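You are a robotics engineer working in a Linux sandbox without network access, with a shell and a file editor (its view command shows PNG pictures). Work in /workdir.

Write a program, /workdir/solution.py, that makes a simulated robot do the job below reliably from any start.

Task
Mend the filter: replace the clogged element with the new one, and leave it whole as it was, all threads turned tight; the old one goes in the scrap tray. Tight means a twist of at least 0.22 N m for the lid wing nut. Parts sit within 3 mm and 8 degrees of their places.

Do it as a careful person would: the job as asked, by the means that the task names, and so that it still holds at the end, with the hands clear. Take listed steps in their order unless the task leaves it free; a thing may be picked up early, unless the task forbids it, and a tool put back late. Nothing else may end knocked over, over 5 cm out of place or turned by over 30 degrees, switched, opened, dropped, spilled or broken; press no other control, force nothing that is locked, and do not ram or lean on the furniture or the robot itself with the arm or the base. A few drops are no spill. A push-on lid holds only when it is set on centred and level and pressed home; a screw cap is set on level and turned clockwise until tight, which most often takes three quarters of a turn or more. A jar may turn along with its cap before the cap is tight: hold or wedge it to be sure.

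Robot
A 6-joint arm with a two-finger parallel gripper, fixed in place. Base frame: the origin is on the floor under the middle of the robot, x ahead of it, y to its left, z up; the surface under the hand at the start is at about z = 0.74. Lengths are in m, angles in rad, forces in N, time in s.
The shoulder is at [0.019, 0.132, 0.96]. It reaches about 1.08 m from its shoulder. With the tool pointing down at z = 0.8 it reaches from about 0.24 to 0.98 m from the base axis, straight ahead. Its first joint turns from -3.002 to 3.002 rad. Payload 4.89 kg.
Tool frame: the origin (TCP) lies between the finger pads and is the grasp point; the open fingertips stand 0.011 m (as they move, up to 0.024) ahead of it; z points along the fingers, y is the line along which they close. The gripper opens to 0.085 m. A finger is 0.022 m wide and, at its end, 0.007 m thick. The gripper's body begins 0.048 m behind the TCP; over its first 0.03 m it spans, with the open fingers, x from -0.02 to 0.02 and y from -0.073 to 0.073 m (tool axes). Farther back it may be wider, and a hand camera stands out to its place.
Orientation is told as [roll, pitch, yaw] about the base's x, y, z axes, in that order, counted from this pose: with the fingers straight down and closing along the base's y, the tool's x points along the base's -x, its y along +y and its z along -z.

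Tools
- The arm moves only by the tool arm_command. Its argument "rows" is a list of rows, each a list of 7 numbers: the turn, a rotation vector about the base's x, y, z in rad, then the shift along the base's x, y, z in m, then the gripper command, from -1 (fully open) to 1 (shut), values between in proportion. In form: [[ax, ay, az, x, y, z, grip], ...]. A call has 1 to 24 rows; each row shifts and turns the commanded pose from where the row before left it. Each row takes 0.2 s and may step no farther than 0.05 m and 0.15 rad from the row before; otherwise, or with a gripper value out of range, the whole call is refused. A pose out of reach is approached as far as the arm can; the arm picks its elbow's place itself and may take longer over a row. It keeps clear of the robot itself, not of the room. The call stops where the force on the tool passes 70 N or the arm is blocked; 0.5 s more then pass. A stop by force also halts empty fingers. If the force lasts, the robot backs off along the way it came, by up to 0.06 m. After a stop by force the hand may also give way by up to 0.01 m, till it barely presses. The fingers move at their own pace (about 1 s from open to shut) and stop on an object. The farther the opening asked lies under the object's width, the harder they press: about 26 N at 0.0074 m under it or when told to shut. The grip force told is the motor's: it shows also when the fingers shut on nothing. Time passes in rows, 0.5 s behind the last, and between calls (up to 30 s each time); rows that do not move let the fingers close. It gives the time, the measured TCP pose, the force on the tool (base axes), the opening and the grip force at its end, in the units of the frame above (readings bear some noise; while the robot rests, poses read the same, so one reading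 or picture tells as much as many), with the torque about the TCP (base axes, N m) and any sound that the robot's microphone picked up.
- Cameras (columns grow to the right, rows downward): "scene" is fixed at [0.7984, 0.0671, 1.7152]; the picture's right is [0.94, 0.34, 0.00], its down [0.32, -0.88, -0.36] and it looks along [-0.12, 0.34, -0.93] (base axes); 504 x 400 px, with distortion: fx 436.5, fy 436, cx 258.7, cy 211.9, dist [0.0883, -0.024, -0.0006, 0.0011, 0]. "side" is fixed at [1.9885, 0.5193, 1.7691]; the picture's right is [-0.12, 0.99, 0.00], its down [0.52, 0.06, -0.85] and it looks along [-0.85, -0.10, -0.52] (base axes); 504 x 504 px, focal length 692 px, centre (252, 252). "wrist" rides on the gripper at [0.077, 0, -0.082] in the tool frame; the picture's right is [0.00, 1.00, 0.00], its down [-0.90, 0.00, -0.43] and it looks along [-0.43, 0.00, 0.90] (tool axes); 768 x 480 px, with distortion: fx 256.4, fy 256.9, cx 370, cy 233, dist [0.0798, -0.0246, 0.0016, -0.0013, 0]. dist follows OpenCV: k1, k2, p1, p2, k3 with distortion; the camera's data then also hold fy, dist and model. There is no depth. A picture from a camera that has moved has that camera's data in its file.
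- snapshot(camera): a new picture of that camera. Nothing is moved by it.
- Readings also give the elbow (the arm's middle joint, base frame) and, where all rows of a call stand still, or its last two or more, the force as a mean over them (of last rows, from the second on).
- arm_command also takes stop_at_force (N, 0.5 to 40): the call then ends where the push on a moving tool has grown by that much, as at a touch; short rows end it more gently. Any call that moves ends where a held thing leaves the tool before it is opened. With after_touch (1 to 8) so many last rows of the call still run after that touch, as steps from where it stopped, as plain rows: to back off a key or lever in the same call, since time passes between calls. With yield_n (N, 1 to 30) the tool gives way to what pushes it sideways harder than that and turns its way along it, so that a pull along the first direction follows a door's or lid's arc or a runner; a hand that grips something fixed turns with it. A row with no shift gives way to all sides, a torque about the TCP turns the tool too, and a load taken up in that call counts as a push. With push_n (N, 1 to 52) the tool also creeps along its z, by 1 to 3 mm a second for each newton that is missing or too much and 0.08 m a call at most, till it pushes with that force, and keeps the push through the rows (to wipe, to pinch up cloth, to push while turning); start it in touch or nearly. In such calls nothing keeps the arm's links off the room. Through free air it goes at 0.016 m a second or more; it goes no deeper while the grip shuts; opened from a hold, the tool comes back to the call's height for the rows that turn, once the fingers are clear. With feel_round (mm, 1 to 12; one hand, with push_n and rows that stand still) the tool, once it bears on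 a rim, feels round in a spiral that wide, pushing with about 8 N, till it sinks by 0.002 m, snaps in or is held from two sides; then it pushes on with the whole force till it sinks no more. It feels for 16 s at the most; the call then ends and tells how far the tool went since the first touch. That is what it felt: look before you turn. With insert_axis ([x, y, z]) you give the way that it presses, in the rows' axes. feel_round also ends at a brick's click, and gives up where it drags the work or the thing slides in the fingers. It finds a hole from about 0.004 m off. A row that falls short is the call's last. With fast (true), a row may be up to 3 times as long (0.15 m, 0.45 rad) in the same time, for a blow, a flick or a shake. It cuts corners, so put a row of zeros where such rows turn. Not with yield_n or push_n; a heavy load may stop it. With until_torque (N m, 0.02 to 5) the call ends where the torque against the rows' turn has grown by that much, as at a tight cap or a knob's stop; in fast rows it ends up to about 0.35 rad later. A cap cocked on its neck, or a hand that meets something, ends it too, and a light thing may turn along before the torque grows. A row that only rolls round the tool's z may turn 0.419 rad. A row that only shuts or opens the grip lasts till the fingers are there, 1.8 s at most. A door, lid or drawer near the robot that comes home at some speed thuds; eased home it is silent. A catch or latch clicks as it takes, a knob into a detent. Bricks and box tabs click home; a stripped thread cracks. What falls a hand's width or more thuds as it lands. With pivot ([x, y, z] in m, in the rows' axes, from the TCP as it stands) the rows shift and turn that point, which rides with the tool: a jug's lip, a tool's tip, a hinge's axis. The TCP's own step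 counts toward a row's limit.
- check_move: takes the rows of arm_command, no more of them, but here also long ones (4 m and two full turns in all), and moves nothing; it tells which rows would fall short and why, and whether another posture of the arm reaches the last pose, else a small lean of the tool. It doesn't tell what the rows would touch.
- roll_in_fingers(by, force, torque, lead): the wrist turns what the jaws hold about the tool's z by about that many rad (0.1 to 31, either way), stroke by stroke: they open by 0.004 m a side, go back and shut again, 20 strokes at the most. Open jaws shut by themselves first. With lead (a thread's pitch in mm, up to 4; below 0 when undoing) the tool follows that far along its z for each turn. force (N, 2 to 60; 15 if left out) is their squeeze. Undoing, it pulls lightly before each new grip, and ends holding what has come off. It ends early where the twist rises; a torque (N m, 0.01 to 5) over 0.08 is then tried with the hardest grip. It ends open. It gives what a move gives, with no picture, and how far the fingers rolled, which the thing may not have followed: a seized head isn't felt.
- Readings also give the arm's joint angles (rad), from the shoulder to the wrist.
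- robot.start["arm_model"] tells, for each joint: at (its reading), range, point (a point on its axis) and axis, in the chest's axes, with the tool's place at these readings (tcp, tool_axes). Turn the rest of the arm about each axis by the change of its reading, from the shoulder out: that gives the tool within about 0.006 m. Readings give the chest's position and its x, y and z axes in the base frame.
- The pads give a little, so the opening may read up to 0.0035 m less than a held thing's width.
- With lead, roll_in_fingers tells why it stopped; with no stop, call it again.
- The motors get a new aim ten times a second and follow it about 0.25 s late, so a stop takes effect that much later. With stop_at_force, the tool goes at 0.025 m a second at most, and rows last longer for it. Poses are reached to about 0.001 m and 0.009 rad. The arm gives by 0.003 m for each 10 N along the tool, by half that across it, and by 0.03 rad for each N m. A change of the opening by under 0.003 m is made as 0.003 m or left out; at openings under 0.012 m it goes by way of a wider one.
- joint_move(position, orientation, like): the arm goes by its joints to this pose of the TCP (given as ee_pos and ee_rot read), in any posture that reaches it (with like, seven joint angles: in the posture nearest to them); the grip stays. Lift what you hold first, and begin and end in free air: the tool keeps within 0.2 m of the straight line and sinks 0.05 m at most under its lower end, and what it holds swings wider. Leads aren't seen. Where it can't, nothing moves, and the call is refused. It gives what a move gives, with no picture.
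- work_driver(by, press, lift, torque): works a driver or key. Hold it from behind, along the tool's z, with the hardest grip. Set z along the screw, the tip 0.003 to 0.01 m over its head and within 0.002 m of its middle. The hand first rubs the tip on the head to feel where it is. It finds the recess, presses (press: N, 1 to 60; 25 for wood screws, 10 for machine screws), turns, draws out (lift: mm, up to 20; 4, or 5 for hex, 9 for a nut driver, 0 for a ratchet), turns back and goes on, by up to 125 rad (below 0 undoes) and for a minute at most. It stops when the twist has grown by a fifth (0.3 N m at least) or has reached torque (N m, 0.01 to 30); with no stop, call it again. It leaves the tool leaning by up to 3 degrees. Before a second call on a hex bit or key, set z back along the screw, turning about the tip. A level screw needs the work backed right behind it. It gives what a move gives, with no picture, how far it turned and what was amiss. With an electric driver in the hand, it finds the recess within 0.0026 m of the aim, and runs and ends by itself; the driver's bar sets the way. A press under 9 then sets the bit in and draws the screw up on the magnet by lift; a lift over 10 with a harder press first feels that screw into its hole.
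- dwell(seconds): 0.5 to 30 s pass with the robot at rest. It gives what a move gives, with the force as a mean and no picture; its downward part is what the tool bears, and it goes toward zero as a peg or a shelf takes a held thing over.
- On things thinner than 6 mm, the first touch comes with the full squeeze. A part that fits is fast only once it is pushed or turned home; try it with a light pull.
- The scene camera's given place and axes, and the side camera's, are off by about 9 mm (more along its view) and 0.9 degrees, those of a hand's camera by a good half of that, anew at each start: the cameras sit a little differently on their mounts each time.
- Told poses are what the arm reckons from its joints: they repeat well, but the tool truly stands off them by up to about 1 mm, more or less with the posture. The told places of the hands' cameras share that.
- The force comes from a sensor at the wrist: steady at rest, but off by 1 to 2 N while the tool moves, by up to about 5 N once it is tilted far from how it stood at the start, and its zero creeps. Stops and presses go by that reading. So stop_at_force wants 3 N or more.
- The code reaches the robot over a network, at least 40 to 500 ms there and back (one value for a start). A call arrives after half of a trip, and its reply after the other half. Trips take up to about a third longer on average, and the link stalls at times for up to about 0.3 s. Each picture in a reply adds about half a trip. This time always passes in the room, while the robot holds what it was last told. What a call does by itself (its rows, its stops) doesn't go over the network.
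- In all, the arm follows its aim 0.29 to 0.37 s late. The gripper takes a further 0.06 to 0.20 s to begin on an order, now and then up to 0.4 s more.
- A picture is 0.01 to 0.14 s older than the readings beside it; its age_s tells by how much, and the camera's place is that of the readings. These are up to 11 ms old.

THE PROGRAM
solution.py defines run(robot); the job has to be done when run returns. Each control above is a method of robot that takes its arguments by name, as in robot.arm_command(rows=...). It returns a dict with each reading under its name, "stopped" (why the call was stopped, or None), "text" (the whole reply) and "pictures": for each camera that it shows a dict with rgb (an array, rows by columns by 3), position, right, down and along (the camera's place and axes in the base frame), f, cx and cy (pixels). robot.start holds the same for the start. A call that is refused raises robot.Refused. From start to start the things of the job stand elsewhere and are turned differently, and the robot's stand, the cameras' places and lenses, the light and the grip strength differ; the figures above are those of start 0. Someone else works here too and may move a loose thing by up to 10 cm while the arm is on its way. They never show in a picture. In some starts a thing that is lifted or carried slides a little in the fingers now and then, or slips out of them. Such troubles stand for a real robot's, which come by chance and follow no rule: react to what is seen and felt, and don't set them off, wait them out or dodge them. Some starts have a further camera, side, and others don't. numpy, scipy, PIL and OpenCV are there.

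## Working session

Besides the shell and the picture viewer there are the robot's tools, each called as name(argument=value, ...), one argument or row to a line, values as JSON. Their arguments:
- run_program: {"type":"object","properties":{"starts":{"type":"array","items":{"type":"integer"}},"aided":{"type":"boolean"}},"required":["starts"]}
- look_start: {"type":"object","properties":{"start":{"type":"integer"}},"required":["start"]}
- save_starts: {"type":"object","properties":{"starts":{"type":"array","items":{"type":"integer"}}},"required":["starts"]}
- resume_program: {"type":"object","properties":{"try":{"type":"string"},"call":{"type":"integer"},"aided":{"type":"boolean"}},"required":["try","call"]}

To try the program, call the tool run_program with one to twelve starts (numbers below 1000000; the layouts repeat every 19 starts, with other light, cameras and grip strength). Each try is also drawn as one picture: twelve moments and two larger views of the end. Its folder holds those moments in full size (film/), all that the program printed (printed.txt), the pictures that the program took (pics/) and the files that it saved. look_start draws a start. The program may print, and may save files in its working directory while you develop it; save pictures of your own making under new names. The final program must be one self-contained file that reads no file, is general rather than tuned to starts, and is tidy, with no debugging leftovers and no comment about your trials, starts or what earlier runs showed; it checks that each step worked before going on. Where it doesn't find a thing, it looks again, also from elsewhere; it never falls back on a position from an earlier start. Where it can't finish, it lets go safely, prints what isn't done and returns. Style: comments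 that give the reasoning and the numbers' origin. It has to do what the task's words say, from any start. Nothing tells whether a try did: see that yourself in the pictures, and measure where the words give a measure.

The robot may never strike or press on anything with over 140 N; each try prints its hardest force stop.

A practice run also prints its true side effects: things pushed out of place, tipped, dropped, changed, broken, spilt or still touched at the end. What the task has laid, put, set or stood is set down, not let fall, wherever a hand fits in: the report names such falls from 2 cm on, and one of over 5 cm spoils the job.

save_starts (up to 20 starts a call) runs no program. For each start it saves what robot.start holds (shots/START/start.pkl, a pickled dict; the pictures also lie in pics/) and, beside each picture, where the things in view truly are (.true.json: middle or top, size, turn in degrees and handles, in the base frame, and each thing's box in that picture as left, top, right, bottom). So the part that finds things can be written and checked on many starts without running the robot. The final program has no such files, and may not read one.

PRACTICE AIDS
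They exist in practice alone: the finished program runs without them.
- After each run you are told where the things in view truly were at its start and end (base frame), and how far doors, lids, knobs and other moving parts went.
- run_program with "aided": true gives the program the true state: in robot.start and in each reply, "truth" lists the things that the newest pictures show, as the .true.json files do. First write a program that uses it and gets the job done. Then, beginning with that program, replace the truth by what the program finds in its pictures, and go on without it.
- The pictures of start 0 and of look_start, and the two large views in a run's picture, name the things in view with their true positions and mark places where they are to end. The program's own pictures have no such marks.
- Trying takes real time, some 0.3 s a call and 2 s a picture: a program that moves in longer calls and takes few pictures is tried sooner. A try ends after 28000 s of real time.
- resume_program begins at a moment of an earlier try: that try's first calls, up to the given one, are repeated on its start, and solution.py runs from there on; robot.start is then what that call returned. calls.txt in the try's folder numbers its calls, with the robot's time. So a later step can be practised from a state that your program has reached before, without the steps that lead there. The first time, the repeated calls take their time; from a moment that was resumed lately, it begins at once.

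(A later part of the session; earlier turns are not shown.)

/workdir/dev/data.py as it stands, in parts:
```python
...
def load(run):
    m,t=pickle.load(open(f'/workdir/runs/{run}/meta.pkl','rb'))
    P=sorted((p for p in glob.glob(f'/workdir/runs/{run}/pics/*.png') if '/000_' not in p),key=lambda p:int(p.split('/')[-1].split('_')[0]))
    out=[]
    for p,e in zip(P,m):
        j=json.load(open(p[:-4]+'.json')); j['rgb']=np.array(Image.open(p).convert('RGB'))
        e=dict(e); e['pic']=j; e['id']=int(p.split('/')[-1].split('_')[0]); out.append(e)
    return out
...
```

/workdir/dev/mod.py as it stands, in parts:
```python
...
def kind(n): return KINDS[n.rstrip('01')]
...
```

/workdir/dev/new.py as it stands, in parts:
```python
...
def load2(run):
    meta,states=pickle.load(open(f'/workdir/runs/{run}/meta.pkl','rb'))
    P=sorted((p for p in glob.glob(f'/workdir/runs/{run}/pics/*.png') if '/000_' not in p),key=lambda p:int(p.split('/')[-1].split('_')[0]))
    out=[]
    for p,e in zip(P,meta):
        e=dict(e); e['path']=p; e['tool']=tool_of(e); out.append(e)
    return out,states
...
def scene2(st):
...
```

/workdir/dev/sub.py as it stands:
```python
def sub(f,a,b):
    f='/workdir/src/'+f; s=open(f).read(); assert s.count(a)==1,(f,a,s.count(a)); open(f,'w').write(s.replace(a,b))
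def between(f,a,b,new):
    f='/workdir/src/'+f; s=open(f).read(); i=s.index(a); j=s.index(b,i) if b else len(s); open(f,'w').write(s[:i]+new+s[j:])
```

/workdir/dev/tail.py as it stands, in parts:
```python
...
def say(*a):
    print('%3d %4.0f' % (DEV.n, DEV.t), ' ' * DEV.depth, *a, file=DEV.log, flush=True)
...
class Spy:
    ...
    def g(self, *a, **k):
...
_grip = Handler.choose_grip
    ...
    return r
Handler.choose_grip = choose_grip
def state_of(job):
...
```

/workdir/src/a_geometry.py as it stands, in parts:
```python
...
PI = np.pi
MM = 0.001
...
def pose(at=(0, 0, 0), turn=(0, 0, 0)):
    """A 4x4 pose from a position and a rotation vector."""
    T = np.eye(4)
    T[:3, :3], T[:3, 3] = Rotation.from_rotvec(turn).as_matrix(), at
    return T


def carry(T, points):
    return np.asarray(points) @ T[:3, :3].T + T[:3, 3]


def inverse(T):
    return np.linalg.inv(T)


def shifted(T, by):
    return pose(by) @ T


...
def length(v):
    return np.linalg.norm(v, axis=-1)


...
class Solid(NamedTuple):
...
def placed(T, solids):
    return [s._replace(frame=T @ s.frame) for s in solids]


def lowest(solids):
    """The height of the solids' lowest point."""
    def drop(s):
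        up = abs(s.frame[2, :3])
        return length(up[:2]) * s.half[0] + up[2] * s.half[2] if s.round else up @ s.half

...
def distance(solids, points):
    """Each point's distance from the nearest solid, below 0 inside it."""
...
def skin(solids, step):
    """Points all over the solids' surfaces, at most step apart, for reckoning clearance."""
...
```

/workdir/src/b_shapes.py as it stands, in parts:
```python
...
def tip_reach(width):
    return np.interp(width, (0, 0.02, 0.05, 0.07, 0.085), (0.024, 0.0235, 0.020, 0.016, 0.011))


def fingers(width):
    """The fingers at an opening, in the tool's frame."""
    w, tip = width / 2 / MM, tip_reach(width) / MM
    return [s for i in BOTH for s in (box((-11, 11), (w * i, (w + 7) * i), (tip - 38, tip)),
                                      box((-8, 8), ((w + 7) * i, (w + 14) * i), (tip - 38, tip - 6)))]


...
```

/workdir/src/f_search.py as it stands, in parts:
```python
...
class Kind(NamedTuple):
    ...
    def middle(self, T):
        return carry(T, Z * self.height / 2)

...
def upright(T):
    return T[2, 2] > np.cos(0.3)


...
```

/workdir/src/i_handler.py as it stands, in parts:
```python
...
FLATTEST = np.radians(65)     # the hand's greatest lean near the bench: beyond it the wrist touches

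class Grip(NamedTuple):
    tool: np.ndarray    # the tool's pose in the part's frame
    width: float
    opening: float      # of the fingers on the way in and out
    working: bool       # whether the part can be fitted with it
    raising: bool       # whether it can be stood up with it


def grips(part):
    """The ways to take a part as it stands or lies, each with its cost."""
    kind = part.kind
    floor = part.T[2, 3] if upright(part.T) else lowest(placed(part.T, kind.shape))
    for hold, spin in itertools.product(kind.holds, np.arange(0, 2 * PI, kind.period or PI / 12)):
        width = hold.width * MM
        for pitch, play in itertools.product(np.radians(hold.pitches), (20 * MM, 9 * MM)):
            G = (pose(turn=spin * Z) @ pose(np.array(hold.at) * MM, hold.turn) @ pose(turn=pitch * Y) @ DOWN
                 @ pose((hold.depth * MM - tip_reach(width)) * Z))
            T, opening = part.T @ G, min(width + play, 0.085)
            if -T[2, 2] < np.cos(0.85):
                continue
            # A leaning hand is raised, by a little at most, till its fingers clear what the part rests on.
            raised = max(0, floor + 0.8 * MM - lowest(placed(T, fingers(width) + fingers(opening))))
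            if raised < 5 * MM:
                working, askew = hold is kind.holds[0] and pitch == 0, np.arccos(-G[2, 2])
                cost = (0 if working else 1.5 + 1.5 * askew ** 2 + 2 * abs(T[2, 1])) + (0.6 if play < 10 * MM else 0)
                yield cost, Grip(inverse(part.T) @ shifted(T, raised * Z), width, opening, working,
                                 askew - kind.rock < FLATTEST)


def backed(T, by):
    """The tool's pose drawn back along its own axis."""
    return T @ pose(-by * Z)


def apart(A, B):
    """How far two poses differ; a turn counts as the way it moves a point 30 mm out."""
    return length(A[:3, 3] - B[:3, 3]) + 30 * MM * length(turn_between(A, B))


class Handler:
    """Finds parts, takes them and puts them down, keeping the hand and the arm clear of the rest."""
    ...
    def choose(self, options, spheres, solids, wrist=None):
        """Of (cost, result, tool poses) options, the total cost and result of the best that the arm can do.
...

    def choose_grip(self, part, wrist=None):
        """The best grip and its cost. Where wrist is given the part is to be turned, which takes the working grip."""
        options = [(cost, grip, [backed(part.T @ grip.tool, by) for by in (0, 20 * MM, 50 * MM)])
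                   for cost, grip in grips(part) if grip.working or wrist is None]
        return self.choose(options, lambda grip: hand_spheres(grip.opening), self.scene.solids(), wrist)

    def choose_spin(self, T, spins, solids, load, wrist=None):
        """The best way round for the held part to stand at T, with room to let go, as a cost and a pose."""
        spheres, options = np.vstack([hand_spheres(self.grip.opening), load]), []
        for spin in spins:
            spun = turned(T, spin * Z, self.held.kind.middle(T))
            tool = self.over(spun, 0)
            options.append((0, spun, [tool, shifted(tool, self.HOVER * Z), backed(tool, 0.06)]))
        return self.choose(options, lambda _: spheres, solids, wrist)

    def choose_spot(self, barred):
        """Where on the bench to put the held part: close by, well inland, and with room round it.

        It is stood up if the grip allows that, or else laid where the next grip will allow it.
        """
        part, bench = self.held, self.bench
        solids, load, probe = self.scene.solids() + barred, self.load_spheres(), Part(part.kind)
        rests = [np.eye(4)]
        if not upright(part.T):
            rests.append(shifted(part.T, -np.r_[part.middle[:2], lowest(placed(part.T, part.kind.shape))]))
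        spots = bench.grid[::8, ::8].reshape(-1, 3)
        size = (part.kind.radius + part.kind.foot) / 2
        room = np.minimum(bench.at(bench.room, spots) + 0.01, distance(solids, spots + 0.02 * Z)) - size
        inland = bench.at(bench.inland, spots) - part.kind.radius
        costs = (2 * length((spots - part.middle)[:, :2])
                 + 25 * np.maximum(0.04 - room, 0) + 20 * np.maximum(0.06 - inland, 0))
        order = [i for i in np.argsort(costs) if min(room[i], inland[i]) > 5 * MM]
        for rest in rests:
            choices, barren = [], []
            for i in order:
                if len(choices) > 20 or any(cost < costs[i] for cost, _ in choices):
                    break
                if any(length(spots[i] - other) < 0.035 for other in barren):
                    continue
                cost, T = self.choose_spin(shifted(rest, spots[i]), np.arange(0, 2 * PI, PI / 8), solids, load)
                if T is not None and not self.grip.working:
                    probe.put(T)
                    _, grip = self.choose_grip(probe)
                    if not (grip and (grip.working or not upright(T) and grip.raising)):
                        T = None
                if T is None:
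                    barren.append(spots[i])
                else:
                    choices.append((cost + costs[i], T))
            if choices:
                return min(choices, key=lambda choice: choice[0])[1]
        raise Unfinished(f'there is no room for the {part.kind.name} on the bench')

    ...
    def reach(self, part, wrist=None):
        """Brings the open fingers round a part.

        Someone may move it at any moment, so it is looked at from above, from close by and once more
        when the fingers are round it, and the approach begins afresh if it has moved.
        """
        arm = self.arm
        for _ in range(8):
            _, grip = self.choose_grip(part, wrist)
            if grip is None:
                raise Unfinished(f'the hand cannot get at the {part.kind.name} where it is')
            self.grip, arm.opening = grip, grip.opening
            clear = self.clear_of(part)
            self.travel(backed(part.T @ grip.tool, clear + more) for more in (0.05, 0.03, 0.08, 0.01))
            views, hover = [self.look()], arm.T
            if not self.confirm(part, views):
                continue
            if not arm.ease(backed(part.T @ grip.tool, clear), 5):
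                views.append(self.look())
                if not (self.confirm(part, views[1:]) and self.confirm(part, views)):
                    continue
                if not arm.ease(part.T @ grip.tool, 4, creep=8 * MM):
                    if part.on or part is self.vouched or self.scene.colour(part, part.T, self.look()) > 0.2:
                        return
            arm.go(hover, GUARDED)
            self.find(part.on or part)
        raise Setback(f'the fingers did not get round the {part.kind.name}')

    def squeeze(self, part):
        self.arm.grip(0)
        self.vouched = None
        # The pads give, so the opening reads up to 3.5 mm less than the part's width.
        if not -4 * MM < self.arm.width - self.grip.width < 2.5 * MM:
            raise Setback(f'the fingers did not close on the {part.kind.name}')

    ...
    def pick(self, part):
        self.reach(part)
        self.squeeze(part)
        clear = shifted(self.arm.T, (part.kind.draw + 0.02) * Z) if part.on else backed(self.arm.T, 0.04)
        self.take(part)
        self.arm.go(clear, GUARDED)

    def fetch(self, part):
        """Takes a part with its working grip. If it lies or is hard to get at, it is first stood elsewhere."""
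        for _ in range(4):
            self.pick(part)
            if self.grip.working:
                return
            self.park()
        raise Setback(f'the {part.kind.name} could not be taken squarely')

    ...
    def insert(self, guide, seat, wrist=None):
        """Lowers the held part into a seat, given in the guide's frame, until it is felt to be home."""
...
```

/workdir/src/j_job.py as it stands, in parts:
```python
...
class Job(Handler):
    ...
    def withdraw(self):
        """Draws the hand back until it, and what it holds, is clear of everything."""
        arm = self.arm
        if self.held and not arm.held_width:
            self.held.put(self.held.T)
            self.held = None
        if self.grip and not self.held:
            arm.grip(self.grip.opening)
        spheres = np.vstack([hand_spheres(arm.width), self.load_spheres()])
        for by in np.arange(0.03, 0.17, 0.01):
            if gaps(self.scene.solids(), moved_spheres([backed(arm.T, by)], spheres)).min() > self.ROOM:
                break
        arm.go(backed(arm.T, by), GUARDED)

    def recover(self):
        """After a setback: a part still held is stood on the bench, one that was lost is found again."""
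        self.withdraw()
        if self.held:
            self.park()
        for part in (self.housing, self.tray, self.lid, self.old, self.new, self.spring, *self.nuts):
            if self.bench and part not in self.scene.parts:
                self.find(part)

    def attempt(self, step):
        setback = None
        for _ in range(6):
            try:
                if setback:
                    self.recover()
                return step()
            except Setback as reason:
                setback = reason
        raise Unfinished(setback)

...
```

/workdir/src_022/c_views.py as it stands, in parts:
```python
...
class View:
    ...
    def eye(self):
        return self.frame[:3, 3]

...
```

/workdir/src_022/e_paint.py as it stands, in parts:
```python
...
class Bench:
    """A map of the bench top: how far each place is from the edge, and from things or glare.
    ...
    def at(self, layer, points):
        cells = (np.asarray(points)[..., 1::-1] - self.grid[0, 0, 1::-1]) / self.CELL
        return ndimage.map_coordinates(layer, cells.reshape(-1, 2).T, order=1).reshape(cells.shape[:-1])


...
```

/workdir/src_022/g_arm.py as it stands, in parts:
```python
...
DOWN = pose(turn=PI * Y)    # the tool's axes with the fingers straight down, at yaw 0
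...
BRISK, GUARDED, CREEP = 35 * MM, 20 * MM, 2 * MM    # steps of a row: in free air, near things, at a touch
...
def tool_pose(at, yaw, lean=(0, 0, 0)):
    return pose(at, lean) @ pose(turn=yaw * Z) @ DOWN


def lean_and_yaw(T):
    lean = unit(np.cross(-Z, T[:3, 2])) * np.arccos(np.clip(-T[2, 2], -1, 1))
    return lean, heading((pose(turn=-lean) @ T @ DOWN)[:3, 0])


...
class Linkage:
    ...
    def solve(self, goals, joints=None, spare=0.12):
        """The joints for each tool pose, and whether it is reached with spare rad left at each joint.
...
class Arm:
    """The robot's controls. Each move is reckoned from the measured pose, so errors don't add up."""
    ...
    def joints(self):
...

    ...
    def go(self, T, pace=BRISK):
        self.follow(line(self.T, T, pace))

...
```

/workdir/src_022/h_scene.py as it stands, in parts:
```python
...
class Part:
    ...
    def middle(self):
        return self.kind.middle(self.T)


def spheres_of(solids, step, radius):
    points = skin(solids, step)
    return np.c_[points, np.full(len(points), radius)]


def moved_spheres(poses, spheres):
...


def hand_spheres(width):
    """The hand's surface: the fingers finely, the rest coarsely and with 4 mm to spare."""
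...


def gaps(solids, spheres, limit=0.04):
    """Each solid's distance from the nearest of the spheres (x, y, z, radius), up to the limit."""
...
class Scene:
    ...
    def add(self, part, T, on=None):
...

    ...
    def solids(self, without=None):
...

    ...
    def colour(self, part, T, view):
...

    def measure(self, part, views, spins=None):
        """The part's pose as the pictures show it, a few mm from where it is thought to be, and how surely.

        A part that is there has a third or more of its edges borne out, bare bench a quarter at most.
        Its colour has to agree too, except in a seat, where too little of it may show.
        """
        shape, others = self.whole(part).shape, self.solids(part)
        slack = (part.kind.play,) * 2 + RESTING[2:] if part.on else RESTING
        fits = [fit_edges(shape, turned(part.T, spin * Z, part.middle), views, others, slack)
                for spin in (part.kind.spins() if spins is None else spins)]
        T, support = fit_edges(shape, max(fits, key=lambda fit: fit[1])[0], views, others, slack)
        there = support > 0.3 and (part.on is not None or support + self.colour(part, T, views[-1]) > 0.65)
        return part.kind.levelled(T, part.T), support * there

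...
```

```bash
cd /workdir; for d in runs/023_*; do echo "== $(basename $d)"; awk '/STEP DONE 5/{f=1} f' $d/log.txt | grep -h '!!\|TOPPLE\|FOUND\|STOOD\|CYCLE\|grip cost\|TRACK FAILED\|> find' | sed 's/  */ /g' | cut -c1-130 | head -70; done
```

```text
== 023_start1012
183 374 grip cost 0.32 opening 37 lean 0 cpu 0.0
195 396 TOPPLE wing nut
199 402 > find wing nut
211 430 FOUND wing nut err [ 0.8 0.1 -0.1] yaw 3.9 tilt 119
211 430 grip cost 6.53 opening 60 lean 29 cpu 0.0
230 474 grip cost 0.17 opening 37 lean 0 cpu 0.0
247 508 STOOD wing nut err [0.2 0.1 0.5] yaw -0.2 tilt 0
247 508 grip cost 0.17 opening 41 lean 0 cpu 0.3
257 525 CYCLE FAILED spring there is no clear way for the arm
264 536 grip cost 2.11 opening 69 lean 30 cpu 0.2
280 562 grip cost 0.94 opening 69 lean 0 cpu 0.2
291 581 TOPPLE new element
295 587 > find new element
307 613 FOUND new element err [ 0.7 0.1 -0.4] yaw 0.0 tilt 90
307 613 grip cost 4.50 opening 69 lean 28 cpu 0.1
324 654 grip cost 0.86 opening 69 lean 0 cpu 0.2
340 681 STOOD new element err [-0.3 -0.1 0. ] yaw 0.0 tilt 0
340 681 grip cost 0.12 opening 37 lean 0 cpu 0.0
 job.travel([tool]); say('TOPPLE', part.kind.name)
== 023_start1013
187 400 grip cost 0.16 opening 37 lean 0 cpu 0.0
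197 420 CYCLE FAILED wing nut there is no clear way for the arm
205 434 grip cost 0.17 opening 41 lean 0 cpu 0.3
215 452 CYCLE FAILED spring there is no clear way for the arm
223 465 grip cost 0.20 opening 69 lean 0 cpu 0.2
232 482 CYCLE FAILED new element there is no clear way for the arm
240 495 grip cost 0.11 opening 37 lean 0 cpu 0.0
254 526 TOPPLE wing nut
258 534 > find wing nut
270 562 FOUND wing nut err [ 0.3 -0.3 0.5] yaw 0.3 tilt 0
270 562 grip cost 0.11 opening 37 lean 0 cpu 0.0
286 589 STOOD wing nut err [-0.4 0.1 0.5] yaw -0.1 tilt 0
286 589 grip cost 0.11 opening 37 lean 0 cpu 0.0
299 617 TOPPLE wing nut
303 624 > find wing nut
315 652 FOUND wing nut err [0.2 0.3 0.5] yaw 0.7 tilt 0
315 652 grip cost 0.17 opening 37 lean 0 cpu 0.0
331 679 STOOD wing nut err [-0.1 -0.4 0.5] yaw 0.3 tilt 0
== 023_start1014
186 352 grip cost 0.12 opening 37 lean 0 cpu 0.0
199 375 TOPPLE wing nut
203 380 !! Setback the arm fell short of a pose
203 380 CYCLE FAILED wing nut the arm fell short of a pose
205 382 !! Setback the arm fell short of a pose
207 384 !! Setback the arm fell short of a pose
209 386 !! Setback the arm fell short of a pose
211 388 !! Setback the arm fell short of a pose
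213 390 !! Setback the arm fell short of a pose
215 392 !! Setback the arm fell short of a pose
217 393 !! Setback the arm fell short of a pose
== 023_start1015
184 421 grip cost 0.14 opening 37 lean 0 cpu 0.0
196 446 TOPPLE wing nut
200 454 > find wing nut
213 486 FOUND wing nut err [-0.3 0.2 -0.1] yaw -2.7 tilt 119
213 486 grip cost 5.70 opening 60 lean 29 cpu 0.0
230 526 grip cost 0.26 opening 37 lean 0 cpu 0.0
246 558 STOOD wing nut err [-0.4 0.4 0.5] yaw -0.3 tilt 0
246 558 grip cost 0.15 opening 41 lean 0 cpu 0.3
256 578 CYCLE FAILED spring there is no clear way for the arm
263 590 grip cost 0.20 opening 69 lean 0 cpu 0.2
274 615 TOPPLE new element
278 622 > find new element
291 653 FOUND new element err [ 0.2 -0. -0.4] yaw 0.0 tilt 90
291 653 grip cost 3.49 opening 69 lean 28 cpu 0.1
307 689 grip cost 0.20 opening 69 lean 0 cpu 0.2
310 695 grip cost 0.20 opening 69 lean 0 cpu 0.2
325 724 STOOD new element err [-0.2 0.1 0. ] yaw 0.0 tilt 0
325 724 grip cost 0.16 opening 37 lean 0 cpu 0.0
338 753 TOPPLE wing nut
342 760 > find wing nut
354 788 FOUND wing nut err [-0.7 0.5 0.5] yaw 0.3 tilt 0
354 788 grip cost 0.20 opening 37 lean 0 cpu 0.0
370 816 STOOD wing nut err [-1.3 0.5 0.5] yaw 0.4 tilt 0
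370 816 grip cost 0.13 opening 37 lean 0 cpu 0.0
383 845 TOPPLE wing nut
387 852 > find wing nut
399 883 FOUND wing nut err [ 0.5 0.4 -0.1] yaw -1.6 tilt 119
399 883 grip cost 8.58 opening 60 lean 1 cpu 0.0
415 918 grip cost 5.73 opening 60 lean 29 cpu 0.0
433 957 grip cost 0.11 opening 37 lean 0 cpu 0.0
449 988 STOOD wing nut err [-0.2 -0. 0.5] yaw 0.3 tilt 0
449 988 grip cost 0.20 opening 69 lean 0 cpu 0.2
460 1014 TOPPLE new element
464 1021 > find new element
477 1053 FOUND new element err [ 0.1 1.2 -0.4] yaw 0.0 tilt 90
477 1053 grip cost 3.47 opening 69 lean 28 cpu 0.0
495 1094 grip cost 0.20 opening 69 lean 0 cpu 0.2
511 1126 STOOD new element err [-0.7 0.2 -0. ] yaw 0.0 tilt 0
511 1126 grip cost 0.12 opening 37 lean 0 cpu 0.0
520 1143 CYCLE FAILED wing nut there is no clear way for the arm
```

```bash
cd /workdir && awk '$1>=194 && $1<=208' runs/023_start1014/log.txt | sed 's/  */ /g' | cut -c1-330; sed -n 196,204p runs/023_start1014/calls.txt | cut -c1-400; awk '$1>=211 && $1<=231' runs/023_start1012/log.txt | sed 's/  */ /g' | cut -c1-200
```

```text
194 364 colour at grip 0.69
195 365 . 1 d [0. 0. 0.] r 0.00 -> [638.7 342.4 765.8] w 16.8 F [ 0. -0.7 0.4] Mz -0.02 q6 -0.57
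196 367 . 4 d [ 0.2 -0.1 40. ] r 0.00 -> [638.6 342.3 805.7] w 16.8 F [ 1.2 -1. -1.2] Mz -0.02 q6 -0.57
197 372 . 24 d [ 5.5 -75.6 0. ] r -2.00 -> [643.2 268.1 805.5] w 16.8 F [ 2.4 -1.3 1.7] Mz -0.23 q6 1.56
198 374 . 2 d [ 0.2 -3.1 0. ] r -0.05 -> [643.4 264.3 805.4] w 16.8 F [ 3. -1.3 2.5] Mz -0.26 q6 1.65
199 375 . 2 d [ 0. 0. -14.2] r 0.00 -> [643.8 264.5 791.6] w 16.8 F [ 3.1 -1.8 2.7] Mz -0.31 q6 1.65
199 375 TOPPLE wing nut
200 377 . 1 d [0. 0. 0.] r 0.00 -> [643.6 264.6 790.7] w 60.7 F [ 3.1 -2. 2.3] Mz -0.34 q6 1.65
201 378 . 3 d [50.5 1.6 32.3] r 0.00 -> [692. 265.6 823.7] w 60.7 F [ 3. -2. 2.5] Mz -0.34 q6 1.65
201 378 > recover
201 378 > withdraw
202 380 . 1 d [0. 0. 0.] r 0.00 -> [692.2 265.8 823.5] w 36.7 F [ 3.4 -1.7 2.2] Mz -0.31 q6 1.65
203 380 . 3 d [25.2 0.7 16.3] r 0.00 -> [692.3 265.8 823.6] w 36.7 F [ 3.2 -1.6 2.3] Mz -0.29 q6 1.65 out of reach, approached as far as the arm can: row 1 (row 1: joint 3 at its end (1 is at the shoulder); short by 0.017 m and 0.0 rad)
203 380 !! Setback the arm fell short of a pose
203 380 CYCLE FAILED wing nut the arm fell short of a pose
203 380 > withdraw
204 381 . 1 d [0. 0. 0.] r 0.00 -> [692.2 265.8 823.6] w 36.7 F [ 3.3 -1.6 2.2] Mz -0.28 q6 1.65
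205 382 . 3 d [25.2 0.7 16.3] r 0.00 -> [692.1 265.6 824.4] w 36.7 F [ 3.7 -1.9 2.2] Mz -0.31 q6 1.65 out of reach, approached as far as the arm can: row 1 (row 1: joint 3 at its end (1 is at the shoulder); short by 0.014 m and 0.0 rad)
205 382 !! Setback the arm fell short of a pose
205 382 > recover
205 382 > withdraw
206 383 . 1 d [0. 0. 0.] r 0.00 -> [692.1 265.6 824.4] w 36.7 F [ 3.5 -1.9 2.1] Mz -0.32 q6 1.65
207 384 . 3 d [25.2 0.7 16.3] r 0.00 -> [693.5 265.7 825.4] w 36.7 F [ 3. -2. 2.3] Mz -0.33 q6 1.64 out of reach, approached as far as the arm can: row 1 (row 1: joint 3 at its end (1 is at the shoulder); short by 0.014 m and 0.0 rad)
207 384 !! Setback the arm fell short of a pose
207 384 > recover
207 384 > withdraw
208 385 . 1 d [0. 0. 0.] r 0.00 -> [693.6 265.7 825.4] w 36.7 F [ 2.8 -2.2 2.5] Mz -0.35 q6 1.64
196 366.8 s arm_command
197 372.4 s arm_command
198 373.6 s arm_command
199 374.7 s arm_command
200 376.6 s arm_command
201 378.1 s arm_command
202 379.5 s arm_command
203 380.4 s arm_command
204 381.4 s arm_command
211 430 track wing nut 2 pic 34 s 0.44 c 0.68 moved [-0. -0.5 0.1] 5.0 err [ 0.8 0.1 -0.1] yaw 3.9 tilt 119
211 430 FOUND wing nut err [ 0.8 0.1 -0.1] yaw 3.9 tilt 119
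211 430 > fetch wing nut
211 430 > pick wing nut
211 430 > reach wing nut
211 430 grip cost 6.53 opening 60 lean 29 cpu 0.0
212 436 . 24 d [ 20.3 -35.3 0. ] r 2.61 -> [848.3 400.8 827.2] w 59.1 F [-0.3 -0.4 -1.1] Mz -0.02 q6 -1.95
213 437 . 1 d [0. 0. 0.] r 0.00 -> [848.7 400.7 827.4] w 59.1 F [-0.5 -0.6 -0.8] Mz -0.04 q6 -1.95
214 438 . 2 d [ 0. 0. -6.] r 0.00 -> [848.7 400.6 821.1] w 59.1 F [-0.3 -0.6 -0.5] Mz -0.04 q6 -1.95
215 438 track wing nut 1 pic 35 s 0.45 c 0.77 moved [-0.9 0.9 -0. ] -1.7 err [-0.3 0.9 -0.1] yaw 2.2 tilt 119
216 442 . 5 d [-13.1 22.4 -43.8] r -0.03 {'stop_at_force': 5} -> [835.2 422.6 777.3] w 59.1 F [-0.5 -1. -1. ] Mz -0.04 q6 -1.88
217 442 track wing nut 1 pic 36 s 0.46 c 0.73 moved [-0.1 0.8 -0. ] -0.9 err [-0.5 1.6 -0.1] yaw 1.4 tilt 119
217 442 track wing nut 2 pic 36 s 0.44 c 0.72 moved [ 0.2 -0.4 0.1] 0.0 err [-0.3 1.2 -0.1] yaw 1.4 tilt 119
218 444 . 6 d [ -3. 6.8 -12.4] r -0.01 {'stop_at_force': 4} -> [832.7 429.3 765. ] w 59.1 F [ 0. -1.6 -1. ] Mz -0.03 q6 -1.87
219 444 colour at grip 0.68
220 447 . 1 d [0. 0. 0.] r 0.00 -> [832.7 429.2 765.2] w 39.9 F [-0.2 -1.7 -1. ] Mz -0.04 q6 -1.87
221 449 . 3 d [ 9.1 -17.3 34.9] r 0.00 -> [841.7 412.3 800.3] w 39.9 F [-0.5 -1.1 -2. ] Mz -0.06 q6 -1.89
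221 449 > park
221 449 > choose_spot
221 449 = spot [-226.3 27.6 0. ] cpu 5.0
221 449 > set_down
222 456 . 5 d [ 0. 0. 115.6] r 0.00 -> [841.1 411.6 915.3] w 39.9 F [-0.7 -1. -1.7] Mz -0.08 q6 -1.89
223 461 . 24 d [-252.3 -138.5 13.7] r -2.32 -> [589.9 273.2 930.4] w 39.9 F [-1.3 -0.9 -0.6] Mz -0.15 q6 0.71
224 465 . 12 d [-115.6 -63.5 6.3] r -0.78 -> [474.3 209.7 936.3] w 39.9 F [-1.6 -1.2 0.3] Mz -0.15 q6 1.61
225 466 . 5 d [ 0. 0. -120.] r 0.00 -> [473.3 209.4 816.6] w 39.9 F [-2.2 -1.4 0.5] Mz -0.19 q6 1.60
226 466 inhand wing nut pic 38 s 0.49 [ 1. -0. -0.3] [-0. 3.3 0.2] NOT WORKING err [ 0.3 -0.5 -2.1] yaw -0.5 tilt 28
227 471 . 12 d [ 0.5 0.9 -61.7] r -0.00 {'stop_at_force': 4} -> [474.1 210.1 760.3] w 39.9 F [-2. -1.6 0.8] Mz -0.18 q6 1.61
227 471 > let_go
228 472 . 1 d [0. 0. 0.] r 0.00 -> [474.1 210.1 760.3] w 60.0 F [-2.2 -1.5 0.3] Mz -0.20 q6 1.61
229 474 . 4 d [-18.4 -44.1 25.7] r 0.00 -> [456.2 165.8 785.4] w 60.0 F [-1.7 -1.2 0.6] Mz -0.19 q6 1.28
230 474 track wing nut 1 pic 39 s 0.62 c 0.46 moved [ 0.3 -0.1 -0. ] 0.9 err [ 0.2 -0.4 0.5] yaw 0.5 tilt 0
230 474 > pick wing nut
230 474 > reach wing nut
230 474 grip cost 0.17 opening 37 lean 0 cpu 0.0
231 476 . 3 d [ 0. 0. 57.] r 0.00 -> [455.8 165.8 843. ] w 36.9 F [-2.2 -1.3 -0.4] Mz -0.20 q6 1.28
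```

```bash
cd /workdir && python - <<'EOF'
import sys; sys.path.insert(0,'dev')
from sub import *
sub('i_handler.py',"np.arccos(-G[2, 2])","np.arccos(np.clip(-G[2, 2], -1, 1))")
between('j_job.py',"        for by in np.arange(0.03, 0.17, 0.01):","    def recover(",'''        goal = arm.T
        for by in np.arange(0.01, 0.17, 0.01):
            if not arm.linkage.solve([backed(arm.T, by)], arm.joints[None], spare=0.03)[1][0]:
                break
            goal = backed(arm.T, by)
            if by > 0.025 and gaps(self.scene.solids(), moved_spheres([goal], spheres)).min() > self.ROOM:
                break
        arm.go(goal, GUARDED)

''')
sub('i_handler.py',"for by in (0, 20 * MM, 50 * MM)])","for by in (0, 20 * MM, 50 * MM)])")
EOF
cat > dev/t46.py <<'EOF'
from new import *
import time
class Fake:
    def __init__(s,start): s.start=start
def job_of(run,k):
    D,S=load2(run); b,model,ch=pickle.load(open(f'/workdir/runs/{run}/bench.pkl','rb'))
    j=scene2(S[min(k,len(S)-1)]); j.bench=Bench.__new__(Bench); vars(j.bench).update(b)
    st=dict(arm_model=model,width=0.085,ee_pos=[0.5,0.3,1.0],ee_rot=[0,0,0],**ch); st['joint angles']=model['at']; j.arm=Arm(Fake(st)); return j
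if __name__=='__main__':
  rng=np.random.default_rng(0); R={}; pts=[]
  for run in sys.argv[1:]:
    j=job_of(run,4); H=j.housing.T
    for name in('nut0','spring','new'):
        p=j.names[name]; T0=p.T; j.scene.drop(p)
        for i in range(14):
            while True:
                rests=p.kind.rests(); up=i<5; T=rests[0] if up else rests[-1]
                T=pose(H[:3,3]+[*rng.normal(0,0.1,2),0],rng.uniform(0,7)*Z)@T
                if distance(j.scene.solids(),skin(placed(T,p.kind.shape),0.005)).min()>0 and j.bench.at(j.bench.inland,T[:3,3])>0.01: break
            j.scene.add(p,T); c,g=j.choose_grip(p); R.setdefault((name,up),[]).append((g is not None,g is not None and g.raising))
            if g is None: print(run,name,up,carry(inverse(H),p.middle)[:2]*1000,'r %.2f'%length(p.middle[:2]),'axis',(inverse(H)@T)[:2,2])
            j.scene.drop(p)
        j.scene.add(p,T0)
  for k,v in R.items(): print(k,len(v),np.mean(v,0))
  j=job_of('022_start1033',20); j.scene.add(j.new,pose((0.809,0.525,0.74),np.radians(-171)*Z)@j.new.kind.rests()[1]); print(j.choose_grip(j.new)[0])
EOF
cd dev; python t46.py $(cd ../runs; ls -d 021_*) 2>&1 | tail -50
```

```text
021_start1028 nut0 False [75.17 48.66] r 0.75 axis [-0.85 -0.2 ]
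021_start1028 nut0 False [-63.65 -66.72] r 0.63 axis [ 0.23 -0.84]
021_start1028 nut0 False [105.79  -7.88] r 0.79 axis [-0.86  0.13]
021_start1028 spring True [-127.16  -95.25] r 0.58 axis [0. 0.]
021_start1028 spring True [ 77.17 -17.49] r 0.76 axis [0. 0.]
021_start1028 spring True [-201.14  -65.14] r 0.50 axis [0. 0.]
021_start1028 spring False [-144.91   78.1 ] r 0.53 axis [-0.82 -0.58]
021_start1028 spring False [-77.18  53.83] r 0.60 axis [0.68 0.74]
021_start1028 new False [ 74.79 -73.55] r 0.77 axis [-0.98 -0.2 ]
021_start1035 nut0 False [119.11  94.66] r 0.69 axis [-0.64 -0.59]
021_start1035 nut0 False [-128.77  -50.59] r 0.47 axis [ 0.86 -0.16]
021_start1035 spring False [46.06 58.56] r 0.62 axis [-0.5   0.87]
021_start1035 spring False [-79.    27.34] r 0.50 axis [ 0.59 -0.81]
021_start4 nut0 True [90.69 20.53] r 0.88 axis [0. 0.]
021_start4 nut0 True [-18.78  58.07] r 0.77 axis [0. 0.]
021_start4 nut0 False [193.23  45.24] r 0.98 axis [ 0.32 -0.82]
021_start4 nut0 False [105.76  -8.56] r 0.91 axis [-0.63  0.61]
021_start4 nut0 False [  -8.06 -182.67] r 0.86 axis [-0.49 -0.73]
021_start4 nut0 False [  44.64 -126.33] r 0.88 axis [ 0.36 -0.79]
021_start4 nut0 False [87.15 26.28] r 0.88 axis [-0.7  -0.53]
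021_start4 nut0 False [ 10.23 -64.3 ] r 0.83 axis [ 0.03 -0.87]
021_start4 nut0 False [-35.13 106.81] r 0.75 axis [0.45 0.75]
021_start4 nut0 False [-92.12 -27.23] r 0.72 axis [0.87 0.03]
021_start4 spring True [-24.41  56.62] r 0.76 axis [0. 0.]
021_start4 spring False [-91.66  57.15] r 0.70 axis [-0.02 -1.  ]
021_start4 spring False [104.56 143.68] r 0.88 axis [-0.41 -0.91]
021_start4 spring False [105.59 -32.49] r 0.91 axis [-0.01  1.  ]
021_start4 new False [123.32 -13.46] r 0.92 axis [-0.82 -0.57]
021_start4 new False [ 170.8  -130.06] r 1.00 axis [ 0.59 -0.81]
021_start5 nut0 True [ 82.26 -32.09] r 0.84 axis [0. 0.]
021_start5 nut0 True [67.76 76.97] r 0.80 axis [0. 0.]
021_start5 nut0 False [163.29  12.35] r 0.91 axis [ 0.21 -0.85]
021_start5 nut0 False [ 169.02 -183.06] r 0.97 axis [-0.71 -0.51]
021_start5 nut0 False [82.38 -9.37] r 0.83 axis [0.73 0.48]
021_start5 nut0 False [70.31 61.09] r 0.81 axis [-0.59 -0.64]
021_start5 nut0 False [218.11 -58.56] r 0.98 axis [-0.31 -0.82]
021_start5 spring False [-98.59 -13.32] r 0.66 axis [0.36 0.93]
021_start5 spring False [165.49 -29.94] r 0.92 axis [-0.87  0.49]
021_start5 spring False [-2.76 76.81] r 0.73 axis [-0.24  0.97]
021_start5 spring False [-125.72   72.61] r 0.61 axis [ 0.16 -0.99]
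021_start5 new False [261.35  77.65] r 0.99 axis [ 0.89 -0.45]
021_start5 new False [245.06  68.95] r 0.98 axis [0.06 1.  ]
021_start5 new False [ -41.07 -105.62] r 0.75 axis [-0.33 -0.94]
('nut0', True) 30 [0.77 0.77]
('nut0', False) 54 [0.43 0.15]
('spring', True) 30 [0.8 0.8]
('spring', False) 54 [0.57 0.57]
('new', True) 30 [1. 1.]
('new', False) 54 [0.8 0.5]
6.4109145586315135
```

```bash
cd /workdir && python - <<'EOF'
import sys; sys.path.insert(0,'dev')
from sub import *
between('i_handler.py','class Grip(NamedTuple):','def backed(','''class Grip(NamedTuple):
    tool: np.ndarray    # the tool's pose in the part's frame
    width: float
    opening: float      # of the fingers on the way in and out
    exact: bool         # whether it keeps the part as it is, or may jostle it
    working: bool       # whether the part can be fitted with it
    raising: bool       # whether it can be stood up with it


PLAYS = (20 * MM, 0), (9 * MM, 0.6)     # how much wider than the part the fingers open, and the cost of that


def lift_for(part, T, width, opening):
    """How far a leaning hand at T has to be raised for its fingers to clear what the part rests on."""
    return max(0, part.floor + 0.8 * MM - lowest(placed(T, fingers(width) + fingers(opening))))


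def exact_grips(part):
    """The ways to take a part by its holds as it stands or lies, each with its cost."""
    kind = part.kind
    for hold, spin in itertools.product(kind.holds, np.arange(0, 2 * PI, kind.period or PI / 12)):
        width = hold.width * MM
        for pitch, (play, cost) in itertools.product(np.radians(hold.pitches), PLAYS):
            G = (pose(turn=spin * Z) @ pose(np.array(hold.at) * MM, hold.turn) @ pose(turn=pitch * Y) @ DOWN
                 @ pose((hold.depth * MM - tip_reach(width)) * Z))
            T, opening = part.T @ G, min(width + play, 0.085)
            if -T[2, 2] > np.cos(0.7) and (lift := lift_for(part, T, width, opening)) < 5 * MM:
                working, raising = hold is kind.holds[0] and pitch == 0, abs(pitch) - kind.rock < FLATTEST
                cost += 0 if working else 1.5 + 1.5 * pitch ** 2 + 2 * abs(T[2, 1])
                yield cost, Grip(inverse(part.T) @ shifted(T, lift * Z), width, opening, True, working, raising)


def rough_grips(part):
    """Grips across a part's middle from all sides, good for no more than moving it into the open."""
    outline = skin(placed(part.T, part.kind.shape), 8 * MM)
    leans = [0 * X] + [lean * (np.cos(a) * X + np.sin(a) * Y) for lean in (0.25, 0.5, 0.75)
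                       for a in np.arange(0, 2 * PI, PI / 8)]
    for lean, yaw, (play, cost) in itertools.product(leans, np.arange(0, 2 * PI, PI / 8), PLAYS):
        T = tool_pose(part.middle, yaw, lean)
        across = (outline - part.middle) @ T[:3, 1]
        width, opening = np.ptp(across), np.ptp(across) + play
        if opening < 0.085:
            T = T @ pose((across.max() - width / 2) * Y + (8 * MM - tip_reach(width)) * Z)
            T = shifted(T, lift_for(part, T, width, opening) * Z)
            # Both fingertips have to come below the part's middle.
            if max(lowest([finger]) for finger in placed(T, fingers(width)[::2])) < part.middle[2] - 2 * MM:
                cost += 2 * length(lean) + 3 * abs(T[2, 1])
                yield cost, Grip(inverse(part.T) @ T, width, opening, False, False, False)


''')
sub('h_scene.py','''        return self.kind.middle(self.T)

''','''        return self.kind.middle(self.T)

    @property
    def floor(self):
        """The height of what it rests on."""
        return self.T[2, 3] if upright(self.T) else lowest(placed(self.T, self.kind.shape))

''')
sub('h_scene.py',"""        there = support > 0.3 and (part.on is not None or support + self.colour(part, T, views[-1]) > 0.65)
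""","""        there = support > 0.3 and (bool(part.on) or any(support + self.colour(part, T, view) > 0.65 for view in views))
""")
between('i_handler.py','    def choose_grip(','    def choose_spin(','''    def choose_grip(self, part, grips, wrist=None):
        options = [(cost, grip, [backed(part.T @ grip.tool, by) for by in (0, 20 * MM, 50 * MM)])
                   for cost, grip in grips]
        return self.choose(options, lambda grip: hand_spheres(grip.opening), self.scene.solids(), wrist)[1]

''')
sub('i_handler.py',"""        rests = [np.eye(4)]
        if not upright(part.T):
            rests.append(shifted(part.T, -np.r_[part.middle[:2], lowest(placed(part.T, part.kind.shape))]))
""","""        rests = [np.eye(4)] * int(self.grip.raising) + [shifted(part.T, -np.r_[part.middle[:2], part.floor])]
""")
sub('i_handler.py',"""                    _, grip = self.choose_grip(probe)
                    if not (grip and (grip.working or not upright(T) and grip.raising)):
                        T = None
""","""                    better = [(c, grip) for c, grip in exact_grips(probe)
                              if (grip.working if upright(T) else grip.raising)]
                    T = T if self.choose_grip(probe, better) else None
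""")
sub('i_handler.py',"""            _, grip = self.choose_grip(part, wrist)
""","""            grip = self.choose_grip(part, [(c, g) for c, g in exact_grips(part) if g.working or wrist is None], wrist)
            if grip is None and not part.on:
                grip = self.choose_grip(part, rough_grips(part))
""")
sub('i_handler.py','''        when the fingers are round it, and the approach begins afresh if it has moved.
''','''        when the fingers are round it, and the approach begins afresh if it has moved. For a part that
        is to be turned, wrist is the wanted angle of the last joint.
''')
sub('i_handler.py',"""        if not -4 * MM < self.arm.width - self.grip.width < 2.5 * MM:
""","""        least = self.grip.width - 4 * MM if self.grip.exact else 2 * MM
        if not least < self.arm.width < self.grip.width + 2.5 * MM:
""")
sub('i_handler.py',"""        for _ in range(4):
            self.pick(part)
""","""        for _ in range(6):
            self.pick(part)
""")
# dev
s=open('dev/tail.py').read()
i=s.index('def choose_grip(self'); k=s.index('Handler.choose_grip = choose_grip')
s=s[:i]+'''def choose_grip(self, part, grips, wrist=None):
    t = time.process_time(); r = _grip(self, part, grips, wrist)
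    if part in self.scene.parts: say('grip', *(('working' if r.working else 'raising' if r.raising else 'exact' if r.exact else 'ROUGH', 'width %.0f opening %.0f' % (r.width * 1000, r.opening * 1000), 'lean %.0f' % np.degrees(length(lean_and_yaw(part.T @ r.tool)[0]))) if r else ('NONE',)), 'cpu %.1f' % (time.process_time() - t))
    return r
'''+s[k:]
open('dev/tail.py','w').write(s)
s=open('dev/t46.py').read()
s=s.replace("c,g=j.choose_grip(p); R.setdefault((name,up),[]).append((g is not None,g is not None and g.raising))","g=j.choose_grip(p,exact_grips(p)); t=time.time(); g=g or j.choose_grip(p,rough_grips(p)); R.setdefault((name,up),[]).append((g is not None,g is not None and g.exact,g is not None and g.raising,time.time()-t))").replace("; print(j.choose_grip(j.new)[0])","")
open('dev/t46.py','w').write(s)
EOF
cd dev; time python t46.py $(cd ../runs; ls -d 021_*) 2>&1 | tail -50
```

```text
021_start1011 nut0 True [ 20.07 145.93] r 0.79 axis [0. 0.]
021_start1011 nut0 True [  7.13 155.25] r 0.78 axis [0. 0.]
021_start1011 nut0 False [269.12  -3.75] r 1.06 axis [-0.29 -0.83]
021_start1011 spring True [-126.05  -96.95] r 0.71 axis [0. 0.]
021_start1011 spring True [ 21.06 -92.54] r 0.85 axis [0. 0.]
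021_start1011 spring False [ 34.81 144.78] r 0.81 axis [-0.87 -0.49]
021_start1011 spring False [   5.58 -182.52] r 0.87 axis [-0.89 -0.45]
021_start1028 spring True [ 77.17 -17.49] r 0.76 axis [0. 0.]
021_start1028 new False [ 74.79 -73.55] r 0.77 axis [-0.98 -0.2 ]
021_start4 nut0 True [-18.78  58.07] r 0.77 axis [0. 0.]
021_start4 spring True [-24.41  56.62] r 0.76 axis [0. 0.]
021_start5 nut0 True [67.76 76.97] r 0.80 axis [0. 0.]
021_start5 nut0 False [82.38 -9.37] r 0.83 axis [0.73 0.48]
021_start5 nut0 False [70.31 61.09] r 0.81 axis [-0.59 -0.64]
021_start5 spring False [-2.76 76.81] r 0.73 axis [-0.24  0.97]
021_start5 spring False [-125.72   72.61] r 0.61 axis [ 0.16 -0.99]
021_start5 new False [ -41.07 -105.62] r 0.75 axis [-0.33 -0.94]
('nut0', True) 30 [0.87 0.77 0.77 0.95]
('nut0', False) 54 [0.94 0.43 0.15 0.75]
('spring', True) 30 [0.87 0.8  0.8  0.51]
('spring', False) 54 [0.93 0.57 0.57 1.26]
('new', True) 30 [1. 1. 1. 0.]
('new', False) 54 [0.96 0.8  0.5  0.06]
real	3m28.342s
user	3m27.882s
sys	0m0.184s
```

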